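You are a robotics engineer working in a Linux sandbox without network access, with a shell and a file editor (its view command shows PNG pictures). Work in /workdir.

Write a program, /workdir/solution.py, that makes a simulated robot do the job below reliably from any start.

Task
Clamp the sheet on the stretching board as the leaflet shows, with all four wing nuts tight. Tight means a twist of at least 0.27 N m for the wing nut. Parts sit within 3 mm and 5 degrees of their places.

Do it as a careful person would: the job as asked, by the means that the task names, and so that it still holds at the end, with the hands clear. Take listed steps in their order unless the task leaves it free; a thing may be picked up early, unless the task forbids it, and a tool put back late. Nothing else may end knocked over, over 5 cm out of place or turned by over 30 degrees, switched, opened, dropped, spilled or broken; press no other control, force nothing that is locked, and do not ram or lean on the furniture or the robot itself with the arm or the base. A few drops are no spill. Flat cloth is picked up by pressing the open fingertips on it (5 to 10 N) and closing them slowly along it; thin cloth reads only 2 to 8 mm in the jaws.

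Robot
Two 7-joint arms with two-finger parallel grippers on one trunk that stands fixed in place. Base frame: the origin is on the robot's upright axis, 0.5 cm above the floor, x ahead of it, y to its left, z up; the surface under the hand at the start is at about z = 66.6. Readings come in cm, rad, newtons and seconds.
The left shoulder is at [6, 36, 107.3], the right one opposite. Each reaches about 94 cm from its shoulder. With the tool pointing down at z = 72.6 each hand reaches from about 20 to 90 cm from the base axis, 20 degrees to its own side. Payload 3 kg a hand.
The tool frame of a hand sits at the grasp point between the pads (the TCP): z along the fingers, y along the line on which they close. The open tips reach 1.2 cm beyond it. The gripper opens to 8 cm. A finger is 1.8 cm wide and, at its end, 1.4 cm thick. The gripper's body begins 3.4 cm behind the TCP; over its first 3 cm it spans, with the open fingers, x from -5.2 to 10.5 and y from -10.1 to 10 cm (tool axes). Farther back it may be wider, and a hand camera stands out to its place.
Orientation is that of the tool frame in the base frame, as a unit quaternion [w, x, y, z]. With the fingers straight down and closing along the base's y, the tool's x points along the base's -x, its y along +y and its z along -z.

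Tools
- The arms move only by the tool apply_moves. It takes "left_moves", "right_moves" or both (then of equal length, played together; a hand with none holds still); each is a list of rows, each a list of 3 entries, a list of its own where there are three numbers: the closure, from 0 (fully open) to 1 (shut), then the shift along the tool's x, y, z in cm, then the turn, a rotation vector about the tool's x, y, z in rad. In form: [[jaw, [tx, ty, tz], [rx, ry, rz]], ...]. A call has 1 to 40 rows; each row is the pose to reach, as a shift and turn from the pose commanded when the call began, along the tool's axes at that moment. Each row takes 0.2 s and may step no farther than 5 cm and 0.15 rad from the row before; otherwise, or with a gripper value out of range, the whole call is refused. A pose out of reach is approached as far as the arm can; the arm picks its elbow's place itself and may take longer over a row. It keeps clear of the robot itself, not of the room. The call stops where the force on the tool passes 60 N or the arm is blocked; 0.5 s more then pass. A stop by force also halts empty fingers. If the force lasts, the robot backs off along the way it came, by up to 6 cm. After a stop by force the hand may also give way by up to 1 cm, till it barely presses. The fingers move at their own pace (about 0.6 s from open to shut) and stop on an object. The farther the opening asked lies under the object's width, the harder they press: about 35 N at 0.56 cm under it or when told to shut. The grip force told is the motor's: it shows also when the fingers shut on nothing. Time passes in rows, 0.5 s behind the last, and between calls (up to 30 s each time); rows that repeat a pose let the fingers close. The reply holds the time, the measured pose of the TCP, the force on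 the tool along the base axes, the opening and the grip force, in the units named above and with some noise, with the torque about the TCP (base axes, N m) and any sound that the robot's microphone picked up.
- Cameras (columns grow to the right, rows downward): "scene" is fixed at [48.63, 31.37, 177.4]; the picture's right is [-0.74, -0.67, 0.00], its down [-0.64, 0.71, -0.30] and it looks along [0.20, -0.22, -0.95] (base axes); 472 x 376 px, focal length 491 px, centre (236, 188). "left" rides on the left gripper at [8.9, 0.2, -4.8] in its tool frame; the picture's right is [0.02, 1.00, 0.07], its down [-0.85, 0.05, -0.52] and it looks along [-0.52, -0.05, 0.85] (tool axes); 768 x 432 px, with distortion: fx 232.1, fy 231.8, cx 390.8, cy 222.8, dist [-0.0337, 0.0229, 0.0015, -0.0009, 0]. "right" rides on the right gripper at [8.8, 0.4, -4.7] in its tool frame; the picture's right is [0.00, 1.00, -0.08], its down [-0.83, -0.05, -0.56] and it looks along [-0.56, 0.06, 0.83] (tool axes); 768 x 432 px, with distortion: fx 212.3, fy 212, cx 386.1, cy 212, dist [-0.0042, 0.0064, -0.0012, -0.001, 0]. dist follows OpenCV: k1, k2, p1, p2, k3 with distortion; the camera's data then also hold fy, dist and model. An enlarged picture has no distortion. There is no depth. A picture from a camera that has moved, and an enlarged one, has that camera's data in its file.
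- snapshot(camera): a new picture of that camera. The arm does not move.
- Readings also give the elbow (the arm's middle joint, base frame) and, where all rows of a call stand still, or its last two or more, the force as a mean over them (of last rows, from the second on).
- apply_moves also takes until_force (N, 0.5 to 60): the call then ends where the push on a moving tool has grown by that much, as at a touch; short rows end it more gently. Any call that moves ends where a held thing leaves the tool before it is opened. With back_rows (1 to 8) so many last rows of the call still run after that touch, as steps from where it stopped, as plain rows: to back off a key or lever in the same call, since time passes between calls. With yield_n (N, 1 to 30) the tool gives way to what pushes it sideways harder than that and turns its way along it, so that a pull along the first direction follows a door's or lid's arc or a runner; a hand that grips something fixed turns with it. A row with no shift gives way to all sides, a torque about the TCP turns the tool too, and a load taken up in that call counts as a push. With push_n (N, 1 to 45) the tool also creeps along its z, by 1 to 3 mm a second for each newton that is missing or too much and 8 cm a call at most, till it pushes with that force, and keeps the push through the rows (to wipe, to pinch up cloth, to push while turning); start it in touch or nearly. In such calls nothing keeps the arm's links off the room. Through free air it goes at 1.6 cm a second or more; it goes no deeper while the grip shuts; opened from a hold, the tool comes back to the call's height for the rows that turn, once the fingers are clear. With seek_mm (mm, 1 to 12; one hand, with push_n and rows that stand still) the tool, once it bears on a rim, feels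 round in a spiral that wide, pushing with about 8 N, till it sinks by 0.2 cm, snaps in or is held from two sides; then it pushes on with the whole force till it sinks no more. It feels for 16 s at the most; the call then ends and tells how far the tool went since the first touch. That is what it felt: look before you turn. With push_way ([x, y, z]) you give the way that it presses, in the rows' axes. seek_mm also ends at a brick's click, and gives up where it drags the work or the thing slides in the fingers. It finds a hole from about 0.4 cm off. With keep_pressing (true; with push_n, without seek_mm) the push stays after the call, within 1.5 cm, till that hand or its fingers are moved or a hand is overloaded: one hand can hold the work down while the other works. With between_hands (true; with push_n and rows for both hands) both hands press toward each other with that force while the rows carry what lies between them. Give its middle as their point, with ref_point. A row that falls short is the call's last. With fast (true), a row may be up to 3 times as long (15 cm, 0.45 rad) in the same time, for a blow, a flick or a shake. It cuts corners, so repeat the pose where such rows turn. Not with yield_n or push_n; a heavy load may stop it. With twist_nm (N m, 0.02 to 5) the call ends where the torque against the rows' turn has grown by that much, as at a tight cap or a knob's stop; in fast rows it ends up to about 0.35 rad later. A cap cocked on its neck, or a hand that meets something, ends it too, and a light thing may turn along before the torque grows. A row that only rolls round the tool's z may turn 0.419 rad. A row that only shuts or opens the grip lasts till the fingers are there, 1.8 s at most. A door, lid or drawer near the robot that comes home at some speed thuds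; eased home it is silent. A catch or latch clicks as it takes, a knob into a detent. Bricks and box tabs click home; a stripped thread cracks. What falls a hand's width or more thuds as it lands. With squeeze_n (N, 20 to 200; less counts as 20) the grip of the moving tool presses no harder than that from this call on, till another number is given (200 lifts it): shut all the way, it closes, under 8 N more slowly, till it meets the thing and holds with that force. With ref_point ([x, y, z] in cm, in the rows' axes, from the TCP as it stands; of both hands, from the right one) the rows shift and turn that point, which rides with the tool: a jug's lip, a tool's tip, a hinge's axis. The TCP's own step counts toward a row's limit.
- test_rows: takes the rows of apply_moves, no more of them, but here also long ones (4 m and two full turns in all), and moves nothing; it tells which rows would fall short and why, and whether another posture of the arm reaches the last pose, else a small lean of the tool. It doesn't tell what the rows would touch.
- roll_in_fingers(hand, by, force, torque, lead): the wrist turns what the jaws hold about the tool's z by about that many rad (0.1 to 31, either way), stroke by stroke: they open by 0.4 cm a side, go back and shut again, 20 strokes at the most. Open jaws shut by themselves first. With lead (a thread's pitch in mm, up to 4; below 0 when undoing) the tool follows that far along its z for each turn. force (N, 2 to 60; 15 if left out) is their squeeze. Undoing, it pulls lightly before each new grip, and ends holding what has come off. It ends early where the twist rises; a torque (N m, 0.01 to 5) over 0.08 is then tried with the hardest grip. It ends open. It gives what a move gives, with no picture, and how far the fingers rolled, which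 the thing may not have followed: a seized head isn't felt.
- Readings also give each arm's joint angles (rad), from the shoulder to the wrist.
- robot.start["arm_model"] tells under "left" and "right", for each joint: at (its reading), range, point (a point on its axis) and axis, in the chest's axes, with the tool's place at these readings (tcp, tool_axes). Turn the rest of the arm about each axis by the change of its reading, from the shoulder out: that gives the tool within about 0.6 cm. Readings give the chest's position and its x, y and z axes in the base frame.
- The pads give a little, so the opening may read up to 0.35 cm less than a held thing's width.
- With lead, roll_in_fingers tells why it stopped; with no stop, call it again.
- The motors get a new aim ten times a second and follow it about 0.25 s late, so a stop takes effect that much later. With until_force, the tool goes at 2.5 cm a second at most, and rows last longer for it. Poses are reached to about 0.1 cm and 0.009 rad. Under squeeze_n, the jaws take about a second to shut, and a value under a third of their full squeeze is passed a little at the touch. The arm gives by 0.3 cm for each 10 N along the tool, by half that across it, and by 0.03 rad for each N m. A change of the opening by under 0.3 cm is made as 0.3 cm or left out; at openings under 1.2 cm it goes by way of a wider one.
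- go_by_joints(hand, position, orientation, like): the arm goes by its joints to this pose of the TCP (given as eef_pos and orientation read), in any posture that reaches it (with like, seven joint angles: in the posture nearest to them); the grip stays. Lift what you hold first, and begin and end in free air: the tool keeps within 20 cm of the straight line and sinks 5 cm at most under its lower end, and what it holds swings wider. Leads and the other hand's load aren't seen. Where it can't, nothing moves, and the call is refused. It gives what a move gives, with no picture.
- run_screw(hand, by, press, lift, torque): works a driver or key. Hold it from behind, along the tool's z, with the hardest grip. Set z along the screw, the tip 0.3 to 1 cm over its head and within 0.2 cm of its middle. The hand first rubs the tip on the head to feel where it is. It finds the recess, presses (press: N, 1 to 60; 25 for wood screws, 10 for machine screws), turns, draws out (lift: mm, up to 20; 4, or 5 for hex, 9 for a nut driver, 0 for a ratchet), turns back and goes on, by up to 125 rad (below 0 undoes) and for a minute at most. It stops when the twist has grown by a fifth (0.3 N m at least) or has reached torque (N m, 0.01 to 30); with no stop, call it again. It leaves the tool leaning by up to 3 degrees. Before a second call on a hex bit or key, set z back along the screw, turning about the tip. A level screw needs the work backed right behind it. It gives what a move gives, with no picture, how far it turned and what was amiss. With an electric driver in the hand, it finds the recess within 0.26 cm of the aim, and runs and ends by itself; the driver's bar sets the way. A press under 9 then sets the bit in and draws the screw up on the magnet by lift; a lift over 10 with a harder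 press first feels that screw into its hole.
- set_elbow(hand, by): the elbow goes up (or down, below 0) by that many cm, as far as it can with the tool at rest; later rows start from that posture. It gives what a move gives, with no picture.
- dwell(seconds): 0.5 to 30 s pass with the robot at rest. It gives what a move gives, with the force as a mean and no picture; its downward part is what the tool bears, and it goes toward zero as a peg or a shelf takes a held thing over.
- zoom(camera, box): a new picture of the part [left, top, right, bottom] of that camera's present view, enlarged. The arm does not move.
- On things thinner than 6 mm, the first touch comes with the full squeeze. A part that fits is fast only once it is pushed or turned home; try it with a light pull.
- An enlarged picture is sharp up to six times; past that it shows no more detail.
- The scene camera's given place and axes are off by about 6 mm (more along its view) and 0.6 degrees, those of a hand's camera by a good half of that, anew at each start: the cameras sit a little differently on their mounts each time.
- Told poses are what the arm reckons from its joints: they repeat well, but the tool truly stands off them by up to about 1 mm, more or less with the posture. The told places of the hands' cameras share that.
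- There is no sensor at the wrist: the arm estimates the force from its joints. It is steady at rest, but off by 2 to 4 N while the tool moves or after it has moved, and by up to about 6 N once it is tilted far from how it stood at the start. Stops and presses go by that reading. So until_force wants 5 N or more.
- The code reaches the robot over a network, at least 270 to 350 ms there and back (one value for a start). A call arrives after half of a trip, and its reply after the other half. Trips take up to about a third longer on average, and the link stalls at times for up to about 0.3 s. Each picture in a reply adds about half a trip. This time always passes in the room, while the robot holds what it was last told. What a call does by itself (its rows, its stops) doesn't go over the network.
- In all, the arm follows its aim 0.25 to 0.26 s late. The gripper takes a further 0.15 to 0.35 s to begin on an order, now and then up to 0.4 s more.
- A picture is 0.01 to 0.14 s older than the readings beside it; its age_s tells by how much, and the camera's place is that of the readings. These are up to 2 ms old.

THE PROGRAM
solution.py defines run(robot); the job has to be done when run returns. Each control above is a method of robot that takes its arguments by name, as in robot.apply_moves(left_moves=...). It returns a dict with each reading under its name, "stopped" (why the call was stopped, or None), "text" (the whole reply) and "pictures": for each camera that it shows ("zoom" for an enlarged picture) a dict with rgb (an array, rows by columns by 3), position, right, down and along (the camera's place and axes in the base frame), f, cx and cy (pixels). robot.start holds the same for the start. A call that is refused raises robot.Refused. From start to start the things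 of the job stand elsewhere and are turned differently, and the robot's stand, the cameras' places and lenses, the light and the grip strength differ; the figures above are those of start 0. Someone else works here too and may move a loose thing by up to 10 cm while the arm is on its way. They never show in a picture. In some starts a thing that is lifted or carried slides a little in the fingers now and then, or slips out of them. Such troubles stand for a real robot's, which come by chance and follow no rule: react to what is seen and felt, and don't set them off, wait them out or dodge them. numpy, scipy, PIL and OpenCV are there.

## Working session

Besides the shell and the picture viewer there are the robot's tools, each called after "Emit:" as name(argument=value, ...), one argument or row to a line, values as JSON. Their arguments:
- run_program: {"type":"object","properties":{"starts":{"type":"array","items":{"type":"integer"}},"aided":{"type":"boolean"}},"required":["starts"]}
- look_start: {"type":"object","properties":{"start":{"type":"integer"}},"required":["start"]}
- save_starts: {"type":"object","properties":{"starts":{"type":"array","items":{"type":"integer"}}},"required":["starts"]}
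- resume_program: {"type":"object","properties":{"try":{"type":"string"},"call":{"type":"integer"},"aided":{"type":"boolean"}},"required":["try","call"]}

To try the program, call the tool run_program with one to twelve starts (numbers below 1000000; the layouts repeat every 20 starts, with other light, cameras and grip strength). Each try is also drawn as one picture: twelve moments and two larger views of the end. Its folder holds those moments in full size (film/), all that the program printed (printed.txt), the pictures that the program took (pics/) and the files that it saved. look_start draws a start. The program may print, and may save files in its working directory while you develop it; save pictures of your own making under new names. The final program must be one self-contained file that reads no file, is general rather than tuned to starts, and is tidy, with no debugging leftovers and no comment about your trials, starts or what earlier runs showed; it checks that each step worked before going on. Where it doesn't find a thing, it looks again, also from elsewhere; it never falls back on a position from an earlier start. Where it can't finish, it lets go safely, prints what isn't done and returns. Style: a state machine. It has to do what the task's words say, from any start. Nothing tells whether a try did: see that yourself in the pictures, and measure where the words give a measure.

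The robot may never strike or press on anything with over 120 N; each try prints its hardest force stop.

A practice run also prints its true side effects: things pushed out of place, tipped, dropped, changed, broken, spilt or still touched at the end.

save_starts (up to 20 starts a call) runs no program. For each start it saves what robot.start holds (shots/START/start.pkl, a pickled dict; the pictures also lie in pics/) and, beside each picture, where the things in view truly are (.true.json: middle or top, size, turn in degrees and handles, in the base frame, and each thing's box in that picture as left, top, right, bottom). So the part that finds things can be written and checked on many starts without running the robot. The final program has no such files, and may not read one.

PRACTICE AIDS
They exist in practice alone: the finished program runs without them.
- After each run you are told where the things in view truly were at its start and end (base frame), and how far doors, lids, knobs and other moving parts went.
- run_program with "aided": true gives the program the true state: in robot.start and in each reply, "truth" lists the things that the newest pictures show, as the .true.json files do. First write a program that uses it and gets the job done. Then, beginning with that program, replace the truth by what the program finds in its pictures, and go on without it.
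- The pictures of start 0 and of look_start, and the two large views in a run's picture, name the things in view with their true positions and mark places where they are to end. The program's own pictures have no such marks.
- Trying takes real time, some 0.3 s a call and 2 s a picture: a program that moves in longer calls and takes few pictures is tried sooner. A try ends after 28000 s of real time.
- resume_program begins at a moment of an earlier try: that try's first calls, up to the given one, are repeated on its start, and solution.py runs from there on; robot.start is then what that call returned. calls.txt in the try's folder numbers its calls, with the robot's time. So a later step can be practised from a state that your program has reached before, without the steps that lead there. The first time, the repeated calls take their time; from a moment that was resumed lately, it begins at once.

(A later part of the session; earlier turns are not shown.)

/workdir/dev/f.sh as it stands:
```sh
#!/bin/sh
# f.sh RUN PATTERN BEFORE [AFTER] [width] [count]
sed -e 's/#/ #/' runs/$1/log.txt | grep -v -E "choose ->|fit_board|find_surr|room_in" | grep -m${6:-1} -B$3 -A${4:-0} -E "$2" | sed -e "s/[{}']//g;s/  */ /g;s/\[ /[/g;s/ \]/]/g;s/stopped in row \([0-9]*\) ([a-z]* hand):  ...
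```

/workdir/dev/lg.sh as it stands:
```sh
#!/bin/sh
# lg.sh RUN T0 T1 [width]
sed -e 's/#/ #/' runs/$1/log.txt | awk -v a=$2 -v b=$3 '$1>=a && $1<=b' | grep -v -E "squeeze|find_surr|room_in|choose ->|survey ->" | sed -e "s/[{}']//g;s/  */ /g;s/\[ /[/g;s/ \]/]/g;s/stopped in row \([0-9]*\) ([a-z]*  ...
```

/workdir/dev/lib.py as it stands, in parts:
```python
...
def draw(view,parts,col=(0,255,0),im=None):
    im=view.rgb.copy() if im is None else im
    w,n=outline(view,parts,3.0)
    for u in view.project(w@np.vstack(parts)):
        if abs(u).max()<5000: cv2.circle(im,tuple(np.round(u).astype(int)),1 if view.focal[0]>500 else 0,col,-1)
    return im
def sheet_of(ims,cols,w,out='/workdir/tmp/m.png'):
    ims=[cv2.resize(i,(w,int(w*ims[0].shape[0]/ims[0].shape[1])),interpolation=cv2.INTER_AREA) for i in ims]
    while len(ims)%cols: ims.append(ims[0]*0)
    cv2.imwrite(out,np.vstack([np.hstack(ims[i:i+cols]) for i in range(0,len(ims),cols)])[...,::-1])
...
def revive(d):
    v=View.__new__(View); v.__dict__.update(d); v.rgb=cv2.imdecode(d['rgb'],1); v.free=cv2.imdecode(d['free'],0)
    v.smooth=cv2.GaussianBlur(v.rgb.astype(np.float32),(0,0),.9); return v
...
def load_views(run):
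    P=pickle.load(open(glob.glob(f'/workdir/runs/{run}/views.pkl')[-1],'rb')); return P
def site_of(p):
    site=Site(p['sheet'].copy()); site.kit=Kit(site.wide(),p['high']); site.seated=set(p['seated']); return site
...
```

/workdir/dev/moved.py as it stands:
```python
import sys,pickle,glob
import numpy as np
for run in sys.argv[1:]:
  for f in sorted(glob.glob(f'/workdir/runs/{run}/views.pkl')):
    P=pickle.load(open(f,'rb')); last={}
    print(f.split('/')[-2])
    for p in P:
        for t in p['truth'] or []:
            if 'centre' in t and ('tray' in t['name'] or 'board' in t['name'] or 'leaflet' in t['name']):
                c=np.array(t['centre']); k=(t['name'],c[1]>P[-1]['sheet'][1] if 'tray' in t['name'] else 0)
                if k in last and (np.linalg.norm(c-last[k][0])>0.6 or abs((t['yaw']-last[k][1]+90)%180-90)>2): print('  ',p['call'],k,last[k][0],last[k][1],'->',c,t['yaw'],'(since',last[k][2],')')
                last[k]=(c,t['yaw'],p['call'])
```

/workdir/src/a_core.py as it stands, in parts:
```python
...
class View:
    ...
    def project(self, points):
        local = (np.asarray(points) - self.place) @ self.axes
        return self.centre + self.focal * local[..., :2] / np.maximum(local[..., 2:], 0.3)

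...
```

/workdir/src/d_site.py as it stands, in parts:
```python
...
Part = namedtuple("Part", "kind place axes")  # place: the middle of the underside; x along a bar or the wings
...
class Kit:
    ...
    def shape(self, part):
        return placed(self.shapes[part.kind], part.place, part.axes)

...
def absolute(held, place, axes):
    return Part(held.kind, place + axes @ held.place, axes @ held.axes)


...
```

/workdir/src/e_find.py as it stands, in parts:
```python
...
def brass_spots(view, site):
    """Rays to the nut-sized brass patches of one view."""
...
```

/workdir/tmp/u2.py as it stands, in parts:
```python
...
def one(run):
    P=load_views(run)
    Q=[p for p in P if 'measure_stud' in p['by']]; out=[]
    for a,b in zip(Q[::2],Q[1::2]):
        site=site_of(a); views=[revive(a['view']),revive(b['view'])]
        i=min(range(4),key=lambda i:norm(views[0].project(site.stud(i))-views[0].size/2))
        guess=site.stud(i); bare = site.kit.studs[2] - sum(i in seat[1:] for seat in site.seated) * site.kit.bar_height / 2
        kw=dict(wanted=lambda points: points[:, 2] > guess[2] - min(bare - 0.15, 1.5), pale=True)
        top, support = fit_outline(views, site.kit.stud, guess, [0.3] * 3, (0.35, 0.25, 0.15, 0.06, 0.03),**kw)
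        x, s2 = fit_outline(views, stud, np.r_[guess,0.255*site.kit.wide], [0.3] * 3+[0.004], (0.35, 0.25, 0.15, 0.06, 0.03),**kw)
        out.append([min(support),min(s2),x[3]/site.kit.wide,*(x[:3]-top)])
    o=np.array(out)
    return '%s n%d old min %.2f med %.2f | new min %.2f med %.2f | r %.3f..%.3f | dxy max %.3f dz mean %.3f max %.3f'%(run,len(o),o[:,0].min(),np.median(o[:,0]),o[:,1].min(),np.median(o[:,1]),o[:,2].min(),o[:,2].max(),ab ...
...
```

```bash
cd /workdir && cat > tmp/u3.py <<'E'
exec(open('/workdir/dev/lib.py').read())
P=load_views('029_start146')
ims=[]
for p in P:
    if p['call'] in (1134,1140,1146,308,312) or 'see_held_bar' in p['by'] and 300<p['call']<330:
        v=revive(p['view']); site=site_of(p); im=v.rgb
        if p['held'] is not None:
            im=draw(v,site.kit.shape(absolute(Part(*p['held']),*p['pose'])))
        print(p['call'],p['by'],im.shape); ims.append(im)
for p in P:
    if 1090<p['call']<1117 and p['camera']=='right': ims.append(revive(p['view']).rgb)
sheet_of(ims[:9],3,420)
E
python3 tmp/u3.py; sed -n 216,333p src/e_find.py
```

```text
310 ['_run_code', '<module>', 'seat_bar', 'see_held_bar'] (435, 768, 3)
316 ['_run_code', '<module>', 'seat_bar', 'see_held_bar'] (435, 768, 3)
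1134 ['_run_code', '<module>', 'fetch_bar', 'take'] (435, 768, 3)
1140 ['_run_code', '<module>', 'seat_bar', 'see_held_bar'] (435, 768, 3)
1146 ['_run_code', '<module>', 'seat_bar', 'see_held_bar'] (435, 768, 3)


def bar_on_studs(views, site, seat):
    """The bar that has at least one of its holes at a stud of the seat; None if none shows there."""
    kit, feet = site.kit, [at_height(site.stud(i), site.sheet[2]) for i in seat[1:]]
    on_top, across = UP * (kit.studs[2] - kit.lap[seat[0]]), site.bar_in(seat).axes[:, 1]
    strays = [on_top] + [across * aside for aside in (1.7, -1.7, 3.0, -3.0, 4.5, -4.5)]
    best, best_support = None, 0.65
    for shifts in [(UP * 0.2, UP * 0.2), (on_top, on_top)] + [(STILL, s)[::way] for s in strays for way in (1, -1)]:
        a, b = np.add(feet, shifts)
        axes = turn(UP * bearing(b - a)) @ turn([0, (a - b)[2] / norm(a - b), 0])
        bar, support = fit_part(views, kit, Part(seat[0], (a + b) / 2, axes), [0.2, 0.2, 0.3, 0.01, 0.03, 0.03],
                                (0.5, 0.3, 0.15))
        if np.mean(support) > best_support and min(norm(flat(off)) for off in site.holes_off(bar, seat)) < 0.5:
            best, best_support = bar, np.mean(support) + 0.03
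    return best


def brass_spots(view, site):
    """Rays to the nut-sized brass patches of one view."""
    plan = Plan(view.on_level(view.size / 2, site.table + 1), 40, 5)
    (colours, seen), table = plan.lay_out(view), table_colour(view, site)
    brass = brassiness(colours) - brassiness(table) - np.abs(redness(colours) - redness(table) - 0.1)
    on_sheet = seen & np.all(np.abs((plan.points - site.middle) @ turn(UP * site.sheet[3]))[..., :2] < site.sheet[4:] / 2 - 3, axis=2)
    if on_sheet.any():
        brass[on_sheet] = brassiness(colours[on_sheet]) - np.median(brassiness(colours[on_sheet]))
    bars = [piece for bar in site.bars() for piece in site.kit.shape(bar)]
    brass -= 0.25 * sample(view.cover(bars, 2), view.project(plan.points), cv2.INTER_NEAREST)
    brass = np.clip((brass - 0.15) / 0.3, 0, 1).astype(np.float32) * seen
    near, wide = (cv2.GaussianBlur(brass, (0, 0), size * site.kit.wide * plan.per_cm) for size in (0.85, 2.5))
    peaks = (near - 1.2 * wide > 0.09) & (near == cv2.dilate(near, np.ones((15, 15))))
    return [(view.place, unit(point - view.place)) for point in plan.points[peaks]]


def find_nuts(views, site, keen):
    """Roughly where loose nuts are: brass patches on which two views agree; if keen, also those of a single view."""
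    rays = [ray for view in views for ray in brass_spots(view, site) if ray[1][2] < -0.5]
    meetings = sorted(((*meeting_point([rays[i], rays[j]]), i, j) for i, j in itertools.combinations(range(len(rays)), 2)
                       if norm(rays[i][0] - rays[j][0]) > 5), key=lambda m: m[1] + 0.3 * abs(m[0][2] - site.level(m[0]) - 0.7))
    if keen:
        meetings += [(origin + way * (site.table + 1 - origin[2]) / way[2], 0.0, i, i) for i, (origin, way) in enumerate(rays)]
    points, used = [], set()
    for point, miss, i, j in meetings:
        if miss < 0.7 and -1.5 < point[2] - site.table < 6.5 and site.on_table(point, 12.0 * keen) and not used & {i, j}:
            used |= {n for n, (origin, way) in enumerate(rays) if norm(np.cross(point - origin, way)) < 1.7}
            perched = point[2] > site.level(point) + 2.0
            points.append(point - 0.7 * UP if perched else at_height(point, site.level(point)))
    return [Part("nut", point, np.eye(3)) for point in points if all(norm(flat(point - site.stud(i))) > 1.8 for i in site.capped)]


def brass_patch(view, point, span, tint):
    """The mask of the patch near the point that has more of the tint than its surroundings; None if there is none."""
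    brass, free = tint[0] * brassiness(view.smooth) + tint[1] * redness(view.smooth), view.free > 0
    rows, columns = np.indices(brass.shape)
    middle, scale = view.project(point), view.px_per_cm(point)
    for _ in range(3):
        distance = np.hypot(columns - middle[0], rows - middle[1]) / scale / span
        inner, outer = brass[(distance < 0.6) & free], brass[(distance > 0.7) & (distance < 1.2) & free]
        if min(len(inner), len(outer)) < 200:
            return None
        high, low = np.percentile(inner, 93), np.percentile(outer, 80)
        if high - low < 0.25:
            return None
        mask = (brass > low + 0.35 * (high - low)) & (distance < 0.8) & free
        middle = np.argwhere(mask & (distance < 0.6)).mean(axis=0)[::-1]
    brush = cv2.getStructuringElement(cv2.MORPH_ELLIPSE, (int(0.06 * scale) * 2 + 1,) * 2)
    mask = cv2.morphologyEx(cv2.morphologyEx(mask.astype(np.uint8), cv2.MORPH_CLOSE, brush), cv2.MORPH_OPEN, brush)
    count, labels = cv2.connectedComponents(mask)
    mask = np.isin(labels, [i for i in range(1, count) if distance[labels == i].mean() < 0.5]).astype(np.uint8)
    return mask if mask.sum() > 0.06 * (scale * span) ** 2 else None


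def leaving_brass(inner, outer):
    return np.maximum(brassiness(inner) - brassiness(outer), 0) * 0.5 + 0.3 * contrast(inner, outer)


def nut_postures():
    """Ways in which a nut may stand, lie or lean, each with how unlikely it is."""
    yaws = np.arange(0, 2 * np.pi, np.pi / 9)
    postures = [(0.0, turn(UP * yaw)) for yaw in yaws[:9]]
    for yaw, tip, roll in itertools.product(yaws, (0.5, 1.05, 1.57, 2.08, 2.6), (-0.8, -0.3, 0, 0.3, 0.8)):
        at_rest = tip == 1.57 and abs(roll) < 0.5 or (tip, roll) == (2.08, 0)
        postures.append((0.0 if at_rest else 0.04, turn(UP * yaw) @ turn([tip, 0, 0]) @ turn(UP * roll)))
    return postures


def match_nut(views, masks, kit, middle, alone):
    """The nut about that middle which fits the masks best, and how well. If not alone, they may hold a second one."""
    def overlap(nut):
        shares = []
        for view, mask in zip(views, masks):
            cover = view.cover(kit.shape(nut)) & view.free
            mask = mask if alone else mask & view.cover([corners(kit.block(nut))])
            shares.append(np.count_nonzero(cover & mask) / max(np.count_nonzero(cover | mask), 1))
        return np.mean(shares)
    guesses = [(doubt, Part("nut", middle - axes[:, 2] * 0.75 * kit.high, axes)) for doubt, axes in nut_postures()]
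    fits = [fit_part(views, kit, guess, [0.3] * 6, (0.4, 0.3, 0.15, 0.08), strength=leaving_brass)
            for _, guess in sorted(guesses, key=lambda g: g[0] - overlap(g[1]))[:5]]
    return max(((overlap(nut) + np.mean(support), nut) for nut, support in fits), key=lambda fit: fit[0])


def fit_nut(views, kit, point):
    """The pose of the nut near the point, from close views; None if no nut is there."""
    for tint in ((1.0, -0.7), (1.0, 1.0), (0.0, 2.0)):  # brass looks yellow, orange or red, as the light falls
        masks = [brass_patch(view, point, kit.span, tint) for view in views]
        if any(mask is None for mask in masks):
            continue
        rays = [(view.place, view.ray(np.argwhere(mask).mean(axis=0)[::-1])) for view, mask in zip(views, masks)]
        middle = meeting_point(rays)[0]
        quality, nut = match_nut(views, masks, kit, middle, True)
        if quality > 1.35:
            return nut
        if masks[0].sum() > 0.3 * (views[0].px_per_cm(middle) * kit.span) ** 2:
            quality, nut = max((match_nut(views, masks, kit, middle + shift, False) for shift in ring(1.1, 0, 8)),
                               key=lambda fit: fit[0])
            if quality > 1.6:
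                return nut
    return None
```

View /workdir/tmp/m.png

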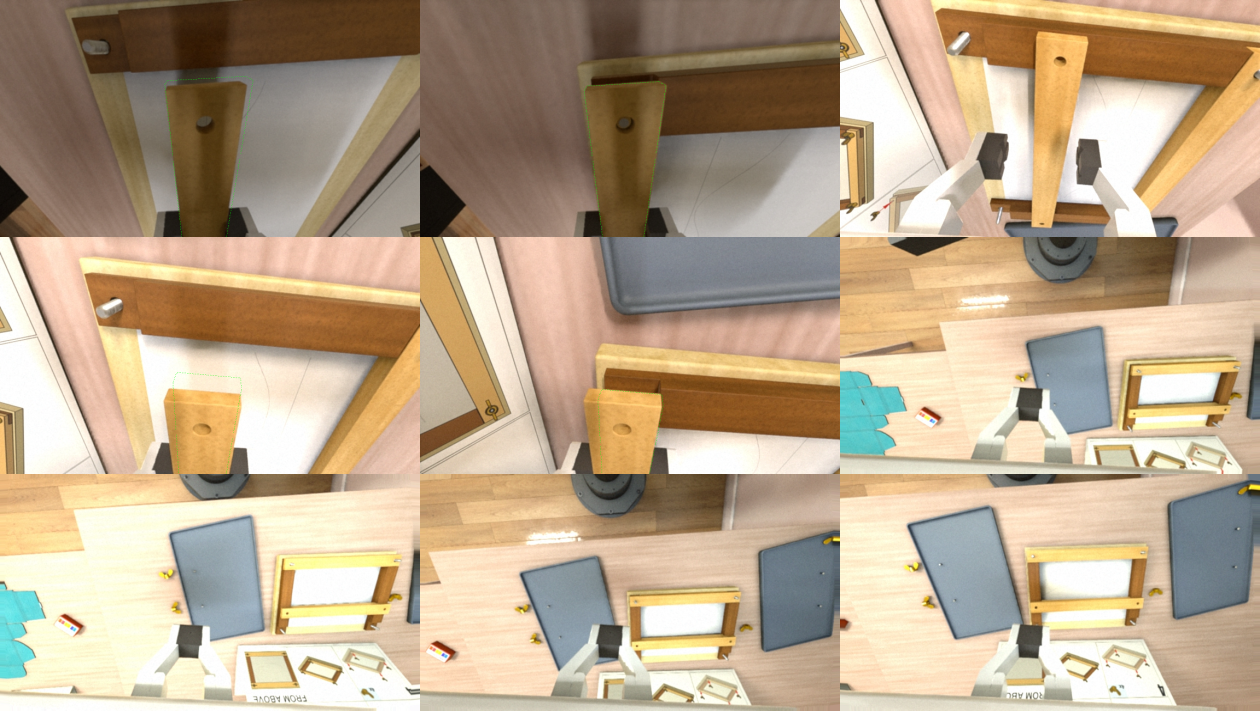

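```bash
cd /workdir && sed -i "s/    o=np.array(out)/    o=np.array(out)\n    if not len(o): return run+' none'/; s/Pool(6)/Pool(2)/" tmp/u2.py && time python3 tmp/u2.py
```

```text
028_start185 n12 old min 0.76 med 0.91 | new min 0.79 med 0.94 | r 0.255..0.265 | dxy max 0.006 dz mean -0.003 max 0.022
028_start187 n16 old min 0.54 med 0.91 | new min 0.73 med 0.97 | r 0.258..0.268 | dxy max 0.005 dz mean -0.006 max 0.022
028_start189 n13 old min 0.66 med 0.88 | new min 0.63 med 0.91 | r 0.257..0.267 | dxy max 0.005 dz mean -0.003 max 0.016
028_start192 n16 old min 0.75 med 0.86 | new min 0.75 med 0.86 | r 0.258..0.264 | dxy max 0.002 dz mean -0.002 max 0.012
028_start193 n13 old min 0.83 med 0.89 | new min 0.83 med 0.88 | r 0.256..0.266 | dxy max 0.005 dz mean -0.002 max 0.020
028_start194 n13 old min 0.72 med 0.90 | new min 0.71 med 0.89 | r 0.257..0.265 | dxy max 0.003 dz mean -0.001 max 0.008
028_start195 n15 old min 0.49 med 0.83 | new min 0.54 med 0.87 | r 0.256..0.269 | dxy max 0.009 dz mean -0.002 max 0.020
028_start196 n13 old min 0.55 med 0.77 | new min 0.57 med 0.77 | r 0.254..0.268 | dxy max 0.007 dz mean -0.001 max 0.016
028_start197 none
028_start199 n13 old min 0.76 med 0.90 | new min 0.76 med 0.87 | r 0.257..0.267 | dxy max 0.007 dz mean -0.004 max 0.018
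028_start200 n14 old min 0.63 med 0.99 | new min 0.65 med 0.99 | r 0.254..0.267 | dxy max 0.052 dz mean 0.001 max 0.041
028_start202 n15 old min 0.48 med 0.91 | new min 0.63 med 0.94 | r 0.250..0.269 | dxy max 0.011 dz mean -0.002 max 0.071
029_start146 n21 old min 0.37 med 0.66 | new min 0.69 med 0.76 | r 0.256..0.271 | dxy max 0.012 dz mean -0.018 max 0.129
029_start185 n13 old min 0.67 med 0.90 | new min 0.67 med 0.91 | r 0.254..0.264 | dxy max 0.004 dz mean -0.001 max 0.005
029_start197 n15 old min 0.00 med 0.89 | new min 0.00 med 0.91 | r 0.252..0.267 | dxy max 0.100 dz mean -0.007 max 0.104
029_start201 n7 old min 0.70 med 0.97 | new min 0.78 med 0.90 | r 0.258..0.266 | dxy max 0.005 dz mean -0.000 max 0.008
029_start203 n13 old min 0.64 med 0.95 | new min 0.65 med 0.95 | r 0.257..0.266 | dxy max 0.002 dz mean -0.002 max 0.008
029_start205 n14 old min 0.00 med 0.92 | new min 0.00 med 0.91 | r 0.257..0.267 | dxy max 0.135 dz mean 0.002 max 0.068
029_start206 n13 old min 0.58 med 0.89 | new min 0.58 med 0.87 | r 0.257..0.264 | dxy max 0.006 dz mean 0.001 max 0.007
029_start210 n13 old min 0.78 med 0.89 | new min 0.77 med 0.89 | r 0.257..0.266 | dxy max 0.003 dz mean -0.002 max 0.016
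real	0m7.807s
user	0m13.954s
sys	0m0.333s
```

```bash
cd /workdir && cat runs/029_start210/printed.txt runs/029_start206/printed.txt; sh dev/f.sh 029_start210 '!! turn_nut' 9 3 230; sh dev/f.sh 029_start206 'no loose wing' 14 0 260
```

```text
turn_nut: stopped in row 10 (right hand): the force on the tool passed its limit at 60 N (the readings are from after the stop); the commanded pose is now the measured one
Done: all four bars are in place and all four wing nuts are tight.
calibrate: the sheet's rim doesn't show clearly
plan_nut: the nut part is no longer where it was seen
choose: no loose wing nut is in sight
choose: no loose wing nut is in sight
choose: no loose wing nut is in sight
choose: no loose wing nut is in sight
Done: all four bars are in place and all four wing nuts are tight.
 992.9 #425 l twist_nm: 0.75 [72.86, 24.51, 79.02] yaw -2.05 F [-0.6, 3.3, 1.3] Mz 0.11 w 1.27 
 998.4 #427 l squeeze_n: 200 [72.81, 24.45, 79.06] yaw 1.09 F [-3.4, 3.0, 1.6] Mz 0.09 w 1.27 
1001.9 #428 l twist_nm: 0.75 [72.88, 24.56, 79.0] yaw -2.05 F [0.9, 4.4, 0.9] Mz 0.3 w 1.27 
1007.3 #430 l squeeze_n: 200 [72.8, 24.44, 79.08] yaw 1.11 F [0.1, 2.5, 3.1] Mz 0.07 w 1.25 
1010.7 #431 l twist_nm: 0.75 [72.88, 24.59, 79.06] yaw -2.05 F [0.5, 4.2, 1.4] Mz -0.01 w 1.25 
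1017.5 #433 l squeeze_n: 200 [72.83, 24.58, 78.97] yaw 1.09 F [1.6, 0.7, 0.1] Mz 0.02 w 1.27 
1020.9 #434 l twist_nm: 0.75 [72.82, 24.5, 78.92] yaw -2.04 F [-2.4, -0.6, 0.4] Mz -0.09 w 1.27 
1026.1 #436 l squeeze_n: 200 [72.81, 24.53, 78.98] yaw 1.10 F [1.2, 1.8, 1.0] Mz -0.04 w 1.25 
1028.9 #437 l twist_nm: 0.75 [72.81, 24.56, 78.96] yaw -0.95 F [-1.4, -0.2, 0.4] Mz 0.06 w 1.25 stopped in row 10 (right hand): the force on the tool passed its limit at 60 N (
1028.9 #437 !! turn_nut stopped in row 10 (right hand): the force on the tool passed its limit at 60 N (the readings are from after the stop)
1036.5 #441 recover -> survey 
1040.2 #442 straighten -> None [0.279, -0.18, 0.023, 2.45, 0.009, 0.864, 0.295] [8.3, -35.1, 139.9]
1059.8 #451 straighten -> None [-0.213, -0.068, -0.279, 2.316, -0.03, 0.892, -0.476] [11.19, 39.4, 139.41]

1671.4 #769 l twist_nm: 0.75 [65.07, 16.99, 77.9] yaw -2.19 F [-1.6, -1.7, 1.0] Mz -0.18 w 1.24 
1676.5 #771 l squeeze_n: 200 [65.14, 17.05, 77.89] yaw 0.96 F [0.0, 2.3, 1.8] Mz 0.07 w 1.24 
1680.0 #772 l twist_nm: 0.75 [65.03, 16.94, 77.83] yaw -2.19 F [-2.9, -2.4, 2.4] Mz -0.17 w 1.24 
1684.8 #774 l squeeze_n: 200 [65.11, 17.0, 77.88] yaw 0.96 F [-2.2, 3.0, 2.8] Mz -0.22 w 1.24 
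1688.3 #775 l twist_nm: 0.75 [65.09, 16.99, 77.86] yaw -2.19 F [-1.8, -1.8, 0.9] Mz -0.06 w 1.22 
1692.9 #777 l squeeze_n: 200 [65.08, 16.99, 77.92] yaw 0.96 F [-1.0, -2.6, 0.6] Mz -0.05 w 1.22 
1696.3 #778 l twist_nm: 0.75 [65.1, 17.0, 77.88] yaw -2.18 F [-1.0, -1.7, 1.6] Mz -0.18 w 1.22 
1701.4 #780 l squeeze_n: 200 [65.18, 17.02, 77.94] yaw 0.96 F [1.0, 0.1, 0.7] Mz -0.11 w 1.22 
1704.1 #781 l twist_nm: 0.75 [65.09, 17.04, 77.9] yaw -0.66 F [-0.5, 1.9, 1.5] Mz -0.2 w 1.13 stopped in row 8 (left hand): the torque grew by the amount asked
1707.6 #783 held_twist -> 0.55 open Mz -0.05 other [-4.9, -0.8, 20.8]
1709.0 #784 turn_nut -> check_nut 
1713.7 #785 straighten -> None [-0.478, -0.222, 0.426, 2.527, 0.131, 0.827, -0.154] [7.9, -33.19, 139.8]
1719.8 #789 measure_nut -> nut[65.14 17. 76.33] x[-0.91 0.41 0.01] z[0. -0.01 1.] TRUE [65.2, 17.0, 77.2] y156.0 t0
1719.8 #789 check_nut -> choose 
1719.8 #789 !! choose no loose wing nut is in sight
```

```bash
cd /workdir && sh dev/lg.sh 029_start210 900 1030 200 | grep -E "hold_spot| r |TEXT|hold_board"; sh dev/lg.sh 029_start210 1030 1250 200 | grep -E "hold_spot| r |TEXT|hold_board|twist_nm|held_tw|fit_board" | head -14; grep -n "^43[4-9]" runs/029_start210/calls.txt | cut -c1-250; ls runs/029_start210/pics | sed -n 1,3p; for r in 106 130 170; do grep -h hold_spot runs/02*_start$r/log.txt | head -4; done
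```

```text
 907.8 #393 hold_spot -> ([50.5 12.12 78.9], yaw 0.50 pitch -0.30) 
 915.9 #395 r uf 8 [50.53, 12.13, 79.05] yaw 0.50 F [1.0, 1.1, 1.6] Mz -0.24 w 0.0 STOP10
 915.9 #395 touch hold_board 0.75
 917.6 #396 r push_n: 20.0, push_way: [0.2977248784076348, 0.0006476929935210762, 0.9546514951912795], keep_pressing: True [50.51, 12.11, 78.97] yaw 0.50 F [-3.9, -5.4, 19.7] Mz -0.22 w 0.0 
 917.6 #396 hold_board -> None 
1077.5 #461 fit_board -> ([58.94 18.92 2.9], 1.00) TRUE [58.8, 18.9, 76.2] y-13.0 t0
1077.5 #461 fit_board -> ([58.94 18.92 2.9], 1.00) TRUE [58.8, 18.9, 76.2] y-13.0 t0
1098.4 #468 hold_spot -> ([46.19 17.34 78.9], yaw 0.67 pitch -0.30) 
1107.2 #470 r uf 8 [46.22, 17.32, 78.87] yaw 0.67 F [2.1, 2.9, -0.7] Mz -0.38 w 0.0 STOP11
1107.2 #470 touch hold_board 0.57
1108.8 #471 r push_n: 20.0, push_way: [0.2921196697895853, -0.0027707448525817885, 0.956377760874324], keep_pressing: True [46.22, 17.32, 78.85] yaw 0.67 F [-1.9, -6.7, 20.1] Mz -0.39 w 0.0 
1108.8 #471 hold_board -> None 
1120.3 #476 l twist_nm: 0.75 [72.83, 24.55, 79.08] yaw -2.04 F [0.0, 1.3, 3.7] Mz 0.01 w 1.25 
1128.4 #479 l twist_nm: 0.75 [72.79, 24.58, 79.08] yaw -0.21 F [0.8, 2.3, 0.3] Mz -0.26 w 1.18 stopped in row 6 (left hand): the torque grew by the amount asked
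1131.9 #481 held_twist -> 0.54 open Mz 0.01 other [-1.6, -5.8, 19.6]
434:434 1020.9 s apply_moves
435:435 1024.5 s apply_moves
436:436 1026.1 s apply_moves
437:437 1028.9 s apply_moves
438:438 1031.3 s apply_moves
439:439 1033.0 s apply_moves
000_left.json
000_left.png
000_right.json
 728.9 #340    hold_spot -> ([48.02 26.41 78.66], yaw -0.74 pitch 0.00) 
1173.6 #533    hold_spot -> ([46.03 17.05 78.87], yaw 0.67 pitch -0.30) 
1489.9 #655    hold_spot -> ([67.5  25.18 78.87], yaw -2.25 pitch -0.30) 
 735.2 #330    hold_spot -> ([47.97 26.53 78.64], yaw -0.74 pitch 0.00) grep: runs/02*_start106/log.txt: No such file or directory
```

```bash
cd /workdir && grep -E " loose |measure_nut -> None|nut_drag|tray_drag|no longer" runs/029_start206/log.txt | sed -e "s/[{}'()]//g;s/  */ /g" | cut -c1-260; python3 dev/moved.py '029_start206'
```

```text
 139.1 #66 loose [short, [58.0, -23.1, 73.6], short, [71.7, 37.0, 73.6], long, [70.5, 28.8, 73.8], long, [57.8, -17.5, 73.7], nut, [76.1, 20.4, 73.0], nut, [61.2, -35.4, 73.0], nut, [59.1, 42.5, 73.6], nut, [52.3, -34.3, 73.0]] table 73.01
 486.5 #225 loose [long, [69.7, 2.8, 75.5], nut, [76.2, 20.4, 73.0], nut, [61.2, -35.5, 73.0], nut, [59.0, 42.5, 73.5], nut, [52.2, -34.2, 73.0]] table 73.00
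 884.6 #392 !! plan_nut the nut part is no longer where it was seen
 933.1 #421 loose [nut, [52.3, -34.2, 73.0], nut, [59.0, 42.6, 73.5], nut, [56.4, -43.4, 73.0]] table 73.00
1318.2 #611 nut_drag -> left, [58.45 42.68 76.11], yaw -0.00 pitch 0.00, [ 2.25 -3.9 0. ] 
1387.8 #650 loose [nut, [56.4, -43.6, 73.0]] table 73.00
1719.8 #789 !! choose no loose wing nut is in sight
1757.6 #808 loose [nut, [60.7, 39.3, 73.5], nut, [74.0, 17.0, 73.0], nut, [80.0, -10.1, 73.0], nut, [87.0, 14.0, 73.0]] table 73.00
1773.7 #816 measure_nut -> None TRUE [74.7, -10.9, 77.2] y118.0 t0
1795.3 #825 measure_nut -> None TRUE [65.2, 17.0, 77.2] y156.0 t0
1809.1 #833 measure_nut -> None TRUE [81.5, 12.1, 77.2] y154.0 t0
1816.0 #838 nut_drag -> left, [60.21 39.58 76.14], yaw -0.00 pitch 0.00, [ 2.25 -3.9 0. ] 
1867.7 #865 loose [] table 73.00
1867.7 #865 !! choose no loose wing nut is in sight
1905.5 #884 loose [nut, [62.9, 35.9, 73.5]] table 73.00
1915.2 #889 nut_drag -> left, [62.34 36.1 76.09], yaw -0.00 pitch 0.00, [ 2.25 -3.9 0. ] 
1962.7 #912 loose [] table 73.00
1962.7 #912 !! choose no loose wing nut is in sight
1999.7 #931 loose [] table 73.00
1999.7 #931 !! choose no loose wing nut is in sight
2046.0 #958 loose [nut, [63.6, 34.4, 73.5], nut, [79.9, -10.4, 73.0], nut, [87.0, 13.6, 73.0]] table 73.00
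2062.3 #966 measure_nut -> None TRUE [74.7, -10.9, 77.2] y118.0 t0
029_start206
   617 ('clamp bar tray', np.True_) [71.3 34.5 73.6] -92.0 -> [73.5 32.2 73.6] -90.0 (since 610 )
   844 ('clamp bar tray', np.True_) [73.5 32.2 73.6] -90.0 -> [75.9 29.7 73.6] -86.0 (since 837 )
```

```bash
cd /workdir && cat > tmp/u4.py <<'E'
exec(open('/workdir/dev/lib.py').read())
P=load_views('029_start206')
ims=[]
for p in P:
    if p['camera']=='left' and (600<p['call']<650 ):
        v=revive(p['view']); site=site_of(p); im=v.rgb.copy()
        if 'survey_views' in p['by']:
            for o,d in brass_spots(v,site): cv2.circle(im,tuple(v.project(o+30*d).astype(int)),14,(255,0,0),2)
        print(p['call'],p['by'][-3:]); ims.append(im)
sheet_of(ims[:6],3,450)
E
python3 tmp/u4.py; sh dev/lg.sh 029_start206 1300 1345 200 | grep -v straighten;  sh dev/lg.sh 029_start206 2046 2140 200 | grep -v straighten | head -20
```

```text
608 ['measure_nut', 'look_twice', 'look_from']
610 ['measure_nut', 'look_twice', 'look_from']
617 ['survey', 'survey_views', 'look_from']
619 ['survey', 'survey_views', 'look_from']
621 ['survey', 'survey_views', 'look_from']
623 ['survey', 'survey_views', 'look_from']
1300.5 #597 set_elbow None [0.452, -0.26, -0.497, 2.524, -0.162, 0.845, 0.08] [6.71, -39.98, 139.7]
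1304.6 #600 set_elbow None [0.442, -0.251, -0.614, 2.498, -0.197, 0.859, -0.024] [6.81, 40.9, 139.59]
1306.8 #602 set_elbow None [0.442, -0.251, -0.614, 2.498, -0.197, 0.859, -0.024] [6.81, 40.9, 139.59]
1309.0 #604 set_elbow None [0.442, -0.251, -0.614, 2.498, -0.197, 0.859, -0.024] [6.81, 40.9, 139.59]
1311.1 #606 set_elbow None [0.443, -0.255, -0.618, 2.501, -0.194, 0.852, -0.037] [6.7, 41.0, 139.59]
1318.2 #610 measure_nut -> nut[58.16 42.62 74.35] x[0.45 0.84 0.29] z[0.89 -0.46 -0.03] TRUE [59.0, 42.2, 74.3] y62.0 t90
1318.2 #610 nut_grasp -> None 
1318.2 #611 nut_drag -> (left, [58.45 42.68 76.11], yaw -0.00 pitch 0.00, [2.25 -3.9 0.]) 
1318.2 #611 plan_nut -> drag_nut 
1328.9 #613 l uf 6.0 [58.45, 42.74, 76.13] yaw 0.00 F [-0.9, 1.7, 2.5] Mz 0.06 w 0.0 STOP13
1328.9 #613 touch drag_nut 0.92
1332.3 #614 l push_n: 10.0, push_way: [-5.999940000599995e-06, 0.0059999400005999945, 0.9999820001799984] [60.69, 39.02, 76.11] yaw 0.00 F [-2.2, 5.4, 11.3] Mz -0.07 w 0.0 
1333.7 #615 drag_nut -> survey 
2046.0 #958 fit_board -> ([70.05 2.94 1.28], 1.00) TRUE [70.0, 3.0, 75.2] y-106.0 t0
2046.0 #958 fit_board -> ([70.05 2.94 1.28], 1.00) TRUE [70.0, 3.0, 75.2] y-106.0 t0
2046.0 #958 loose [(nut, [63.6, 34.4, 73.5]), (nut, [79.9, -10.4, 73.0]), (nut, [87.0, 13.6, 73.0])] table 73.00
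2062.3 #966 measure_nut -> None TRUE [74.7, -10.9, 77.2] y118.0 t0
2062.3 #966 plan_nut -> choose 
2070.9 #969 set_elbow None [0.351, -0.239, -0.529, 2.499, -0.152, 0.853, -0.066] [6.9, 40.1, 139.72]
2073.0 #971 set_elbow None [0.351, -0.236, -0.525, 2.494, -0.157, 0.86, -0.061] [7.0, 39.99, 139.7]
2075.2 #973 set_elbow None [0.353, -0.234, -0.525, 2.492, -0.155, 0.86, -0.061] [7.11, 40.02, 139.71]
2077.3 #975 set_elbow None [0.351, -0.236, -0.525, 2.494, -0.157, 0.862, -0.061] [7.0, 39.99, 139.7]
2084.9 #979 measure_nut -> nut[62.78 34.63 74.35] x[0.39 0.88 0.29] z[0.92 -0.4 -0.02] TRUE [63.7, 34.2, 74.3] y66.0 t90
2084.9 #980 nut_grasp -> grasp left [64.14 34.04 75.04] yaw -0.41 pitch 0.75 open 4.0 cost 1.35 
2090.2 #982 fit in take shift [0.09 -0.01 -0.2] turn [-0. -0.01 -0.01] sup [0.96] TRUE [63.7, 34.2, 74.3] y66.0 t90
2096.2 #984 l uf 7 [64.17, 34.04, 75.11] yaw -0.42 F [-1.4, -0.4, 2.4] Mz -0.11 w 3.99 STOP16
2096.2 #984 touch take 0.32
2099.4 #986 plan_nut -> put_down 
2099.4 #987 put_down -> ([69.66 3.17 76.85], yaw -0.52 pitch -0.38) 
2108.8 #990 l uf 6.0 [69.67, 3.17, 76.84] yaw -0.52 F [-0.4, 1.1, 2.9] Mz 0.08 w 3.23 
2108.8 #990 touch put_down 0.09
2111.9 #992 put_down -> choose 
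2118.7 #994 set_elbow None [0.37, -0.241, -0.543, 2.496, -0.166, 0.86, -0.049] [6.92, 40.19, 139.69]
```

View /workdir/tmp/m.png

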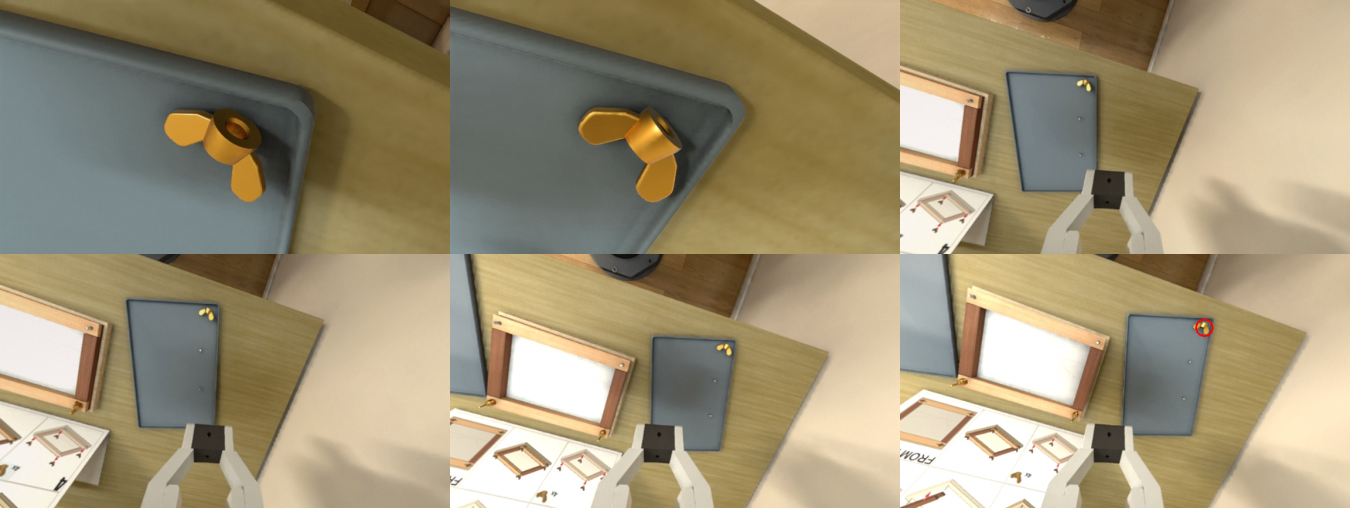

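```bash
cd /workdir && cp solution.py tmp/solution_029.py && cat > solution.py <<'E'
import numpy as np
def run(robot):
    def show(r):
        print({k:r[k] for k in ('clock','left_eef_pos','right_eef_pos','right_force','left_force','left_elbow','right_elbow','left_joint angles','right_joint angles','stopped')})
    show(robot.start)
    show(robot.dwell(seconds=0.5))
    for i in range(6):
        show(robot.apply_moves(left_moves=[[1,[0,0,0],[0,0,0.25*(j+1)]] for j in range(2)]))
        if i in (3,): robot.snapshot(camera='scene'); robot.snapshot(camera='right')
E
```

```text
(no output)
```

Emit:
resume_program(
  try="029_start210",
  call=436,
  aided=true,
)

```text
start 210: the program ran to its end; ended at 1036 s after 9 calls; force stops 0; side effects: stretch nut00 is still touched; stretch long1 is still touched; picture: runs/030_start210/film.png
truly, at the start (base frame, cm): stretching board middle [58.8, 18.8, 76.2], turned -13.0 degrees; short clamp bar middle [60.7, 49.8, 75.3], turned 179.0 degrees; long clamp bar middle [56.8, 40.8, 75.3], turned -171.0 degrees; short clamp bar middle [61.8, -7.3, 75.3], turned 169.0 degrees; long clamp bar middle [64.1, -1.5, 75.3], turned 173.0 degrees; wing nut middle [67.3, 38.5, 74.9], turned 117.0 degrees; wing nut middle [46.9, 52.8, 75.2], turned 84.0 degrees; wing nut middle [61.9, -11.8, 75.2], turned -10.0 degrees; wing nut middle [72.9, -19.5, 74.6], turned 125.0 degrees; wing nut tray middle [63.4, -6.6, 74.5], turned -88.0 degrees; clamp bar tray middle [57.6, 47.5, 74.5], turned -80.0 degrees
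truly, at the end (base frame, cm): stretching board middle [58.8, 18.9, 76.2], turned -13.0 degrees; short clamp bar middle [46.9, 21.8, 76.6], turned 77.0 degrees; long clamp bar middle [60.9, 27.5, 76.7], turned 166.0 degrees; short clamp bar middle [70.8, 16.0, 76.6], turned -104.0 degrees; long clamp bar middle [56.8, 10.4, 76.7], turned -14.0 degrees; wing nut middle [72.8, 24.6, 78.4], turned 69.0 degrees; wing nut middle [46.9, 52.6, 75.2], turned 84.0 degrees; wing nut middle [68.8, 7.5, 78.4], turned -97.0 degrees; wing nut middle [72.9, -19.5, 74.6], turned 125.0 degrees; stretcher leaflet middle [90.7, 25.6, 87.2], turned -82.0 degrees; wing nut tray middle [63.4, -6.6, 74.5], turned -88.0 degrees; clamp bar tray middle [57.6, 47.5, 74.5], turned -80.0 degrees
, 'right_joint angles': [0.791, 0.686, 0.009, 1.962, -0.428, 0.218, 0.698], 'stopped': None}
{'clock': 1028.7, 'left_eef_pos': [72.82, 24.53, 78.98], 'right_eef_pos': [50.54, 12.21, 78.96], 'right_force': [-2.2, -3.2, 20.2], 'left_force': [-1.8, 1.9, -0.2], 'left_elbow': [33.01, 27.29, 123.51], 'right_elbow': [24.5, -17.2, 126.5], 'left_joint angles': [0.38, 0.801, -0.236, 1.66, 0.251, 0.712, 0.623], 'right_joint angles': [0.791, 0.686, 0.009, 1.962, -0.428, 0.218, 0.698], 'stopped': None}
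{'clock': 1029.9, 'left_eef_pos': [72.81, 24.54, 78.98], 'right_eef_pos': [50.54, 12.21, 78.96], 'right_force': [-2.9, -3.5, 20.8], 'left_force': [-2.2, 1.6, -0.2], 'left_elbow': [33.3, 28.89, 123.8], 'right_elbow': [24.5, -17.2, 126.5], 'left_joint angles': [0.293, 0.789, -0.138, 1.662, 0.143, 0.702, 0.182], 'right_joint angles': [0.791, 0.686, 0.009, 1.962, -0.428, 0.218, 0.698], 'stopped': None}
{'clock': 1031.3, 'left_eef_pos': [72.82, 24.55, 78.97], 'right_eef_pos': [50.54, 12.21, 78.96], 'right_force': [-2.7, -2.9, 20.3], 'left_force': [-2.3, 2.7, -1.1], 'left_elbow': [33.6, 30.59, 123.79], 'right_elbow': [24.5, -17.2, 126.5], 'left_joint angles': [0.206, 0.784, -0.04, 1.662, 0.035, 0.7, -0.253], 'right_joint angles': [0.791, 0.686, 0.009, 1.962, -0.428, 0.218, 0.698], 'stopped': None}
{'clock': 1032.6, 'left_eef_pos': [72.82, 24.55, 78.97], 'right_eef_pos': [50.54, 12.21, 78.96], 'right_force': [-1.3, -2.6, 18.9], 'left_force': [-2.3, 2.9, 0.4], 'left_elbow': [33.79, 31.8, 123.92], 'right_elbow': [24.5, -17.2, 126.5], 'left_joint angles': [0.141, 0.784, 0.033, 1.665, -0.047, 0.695, -0.7], 'right_joint angles': [0.791, 0.686, 0.009, 1.962, -0.426, 0.218, 0.698], 'stopped': None}
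{'clock': 1034.8, 'left_eef_pos': [72.83, 24.56, 78.96], 'right_eef_pos': [50.52, 12.18, 78.93], 'right_force': [-2.9, -4.6, 20.0], 'left_force': [1.9, 1.7, 0.6], 'left_elbow': [34.1, 33.5, 123.81], 'right_elbow': [24.5, -17.2, 126.5], 'left_joint angles': [0.051, 0.789, 0.133, 1.663, -0.154, 0.7, -1.141], 'right_joint angles': [0.791, 0.686, 0.009, 1.962, -0.428, 0.22, 0.698], 'stopped': None}
{'clock': 1036.1, 'left_eef_pos': [72.84, 24.56, 78.96], 'right_eef_pos': [50.52, 12.18, 78.94], 'right_force': [-2.5, -4.4, 19.5], 'left_force': [0.9, -0.4, 1.4], 'left_elbow': [34.29, 35.1, 123.49], 'right_elbow': [24.5, -17.2, 126.5], 'left_joint angles': [-0.033, 0.801, 0.229, 1.658, -0.258, 0.712, -1.571], 'right_joint angles': [0.791, 0.686, 0.009, 1.962, -0.428, 0.22, 0.698], 'stopped': None}
```

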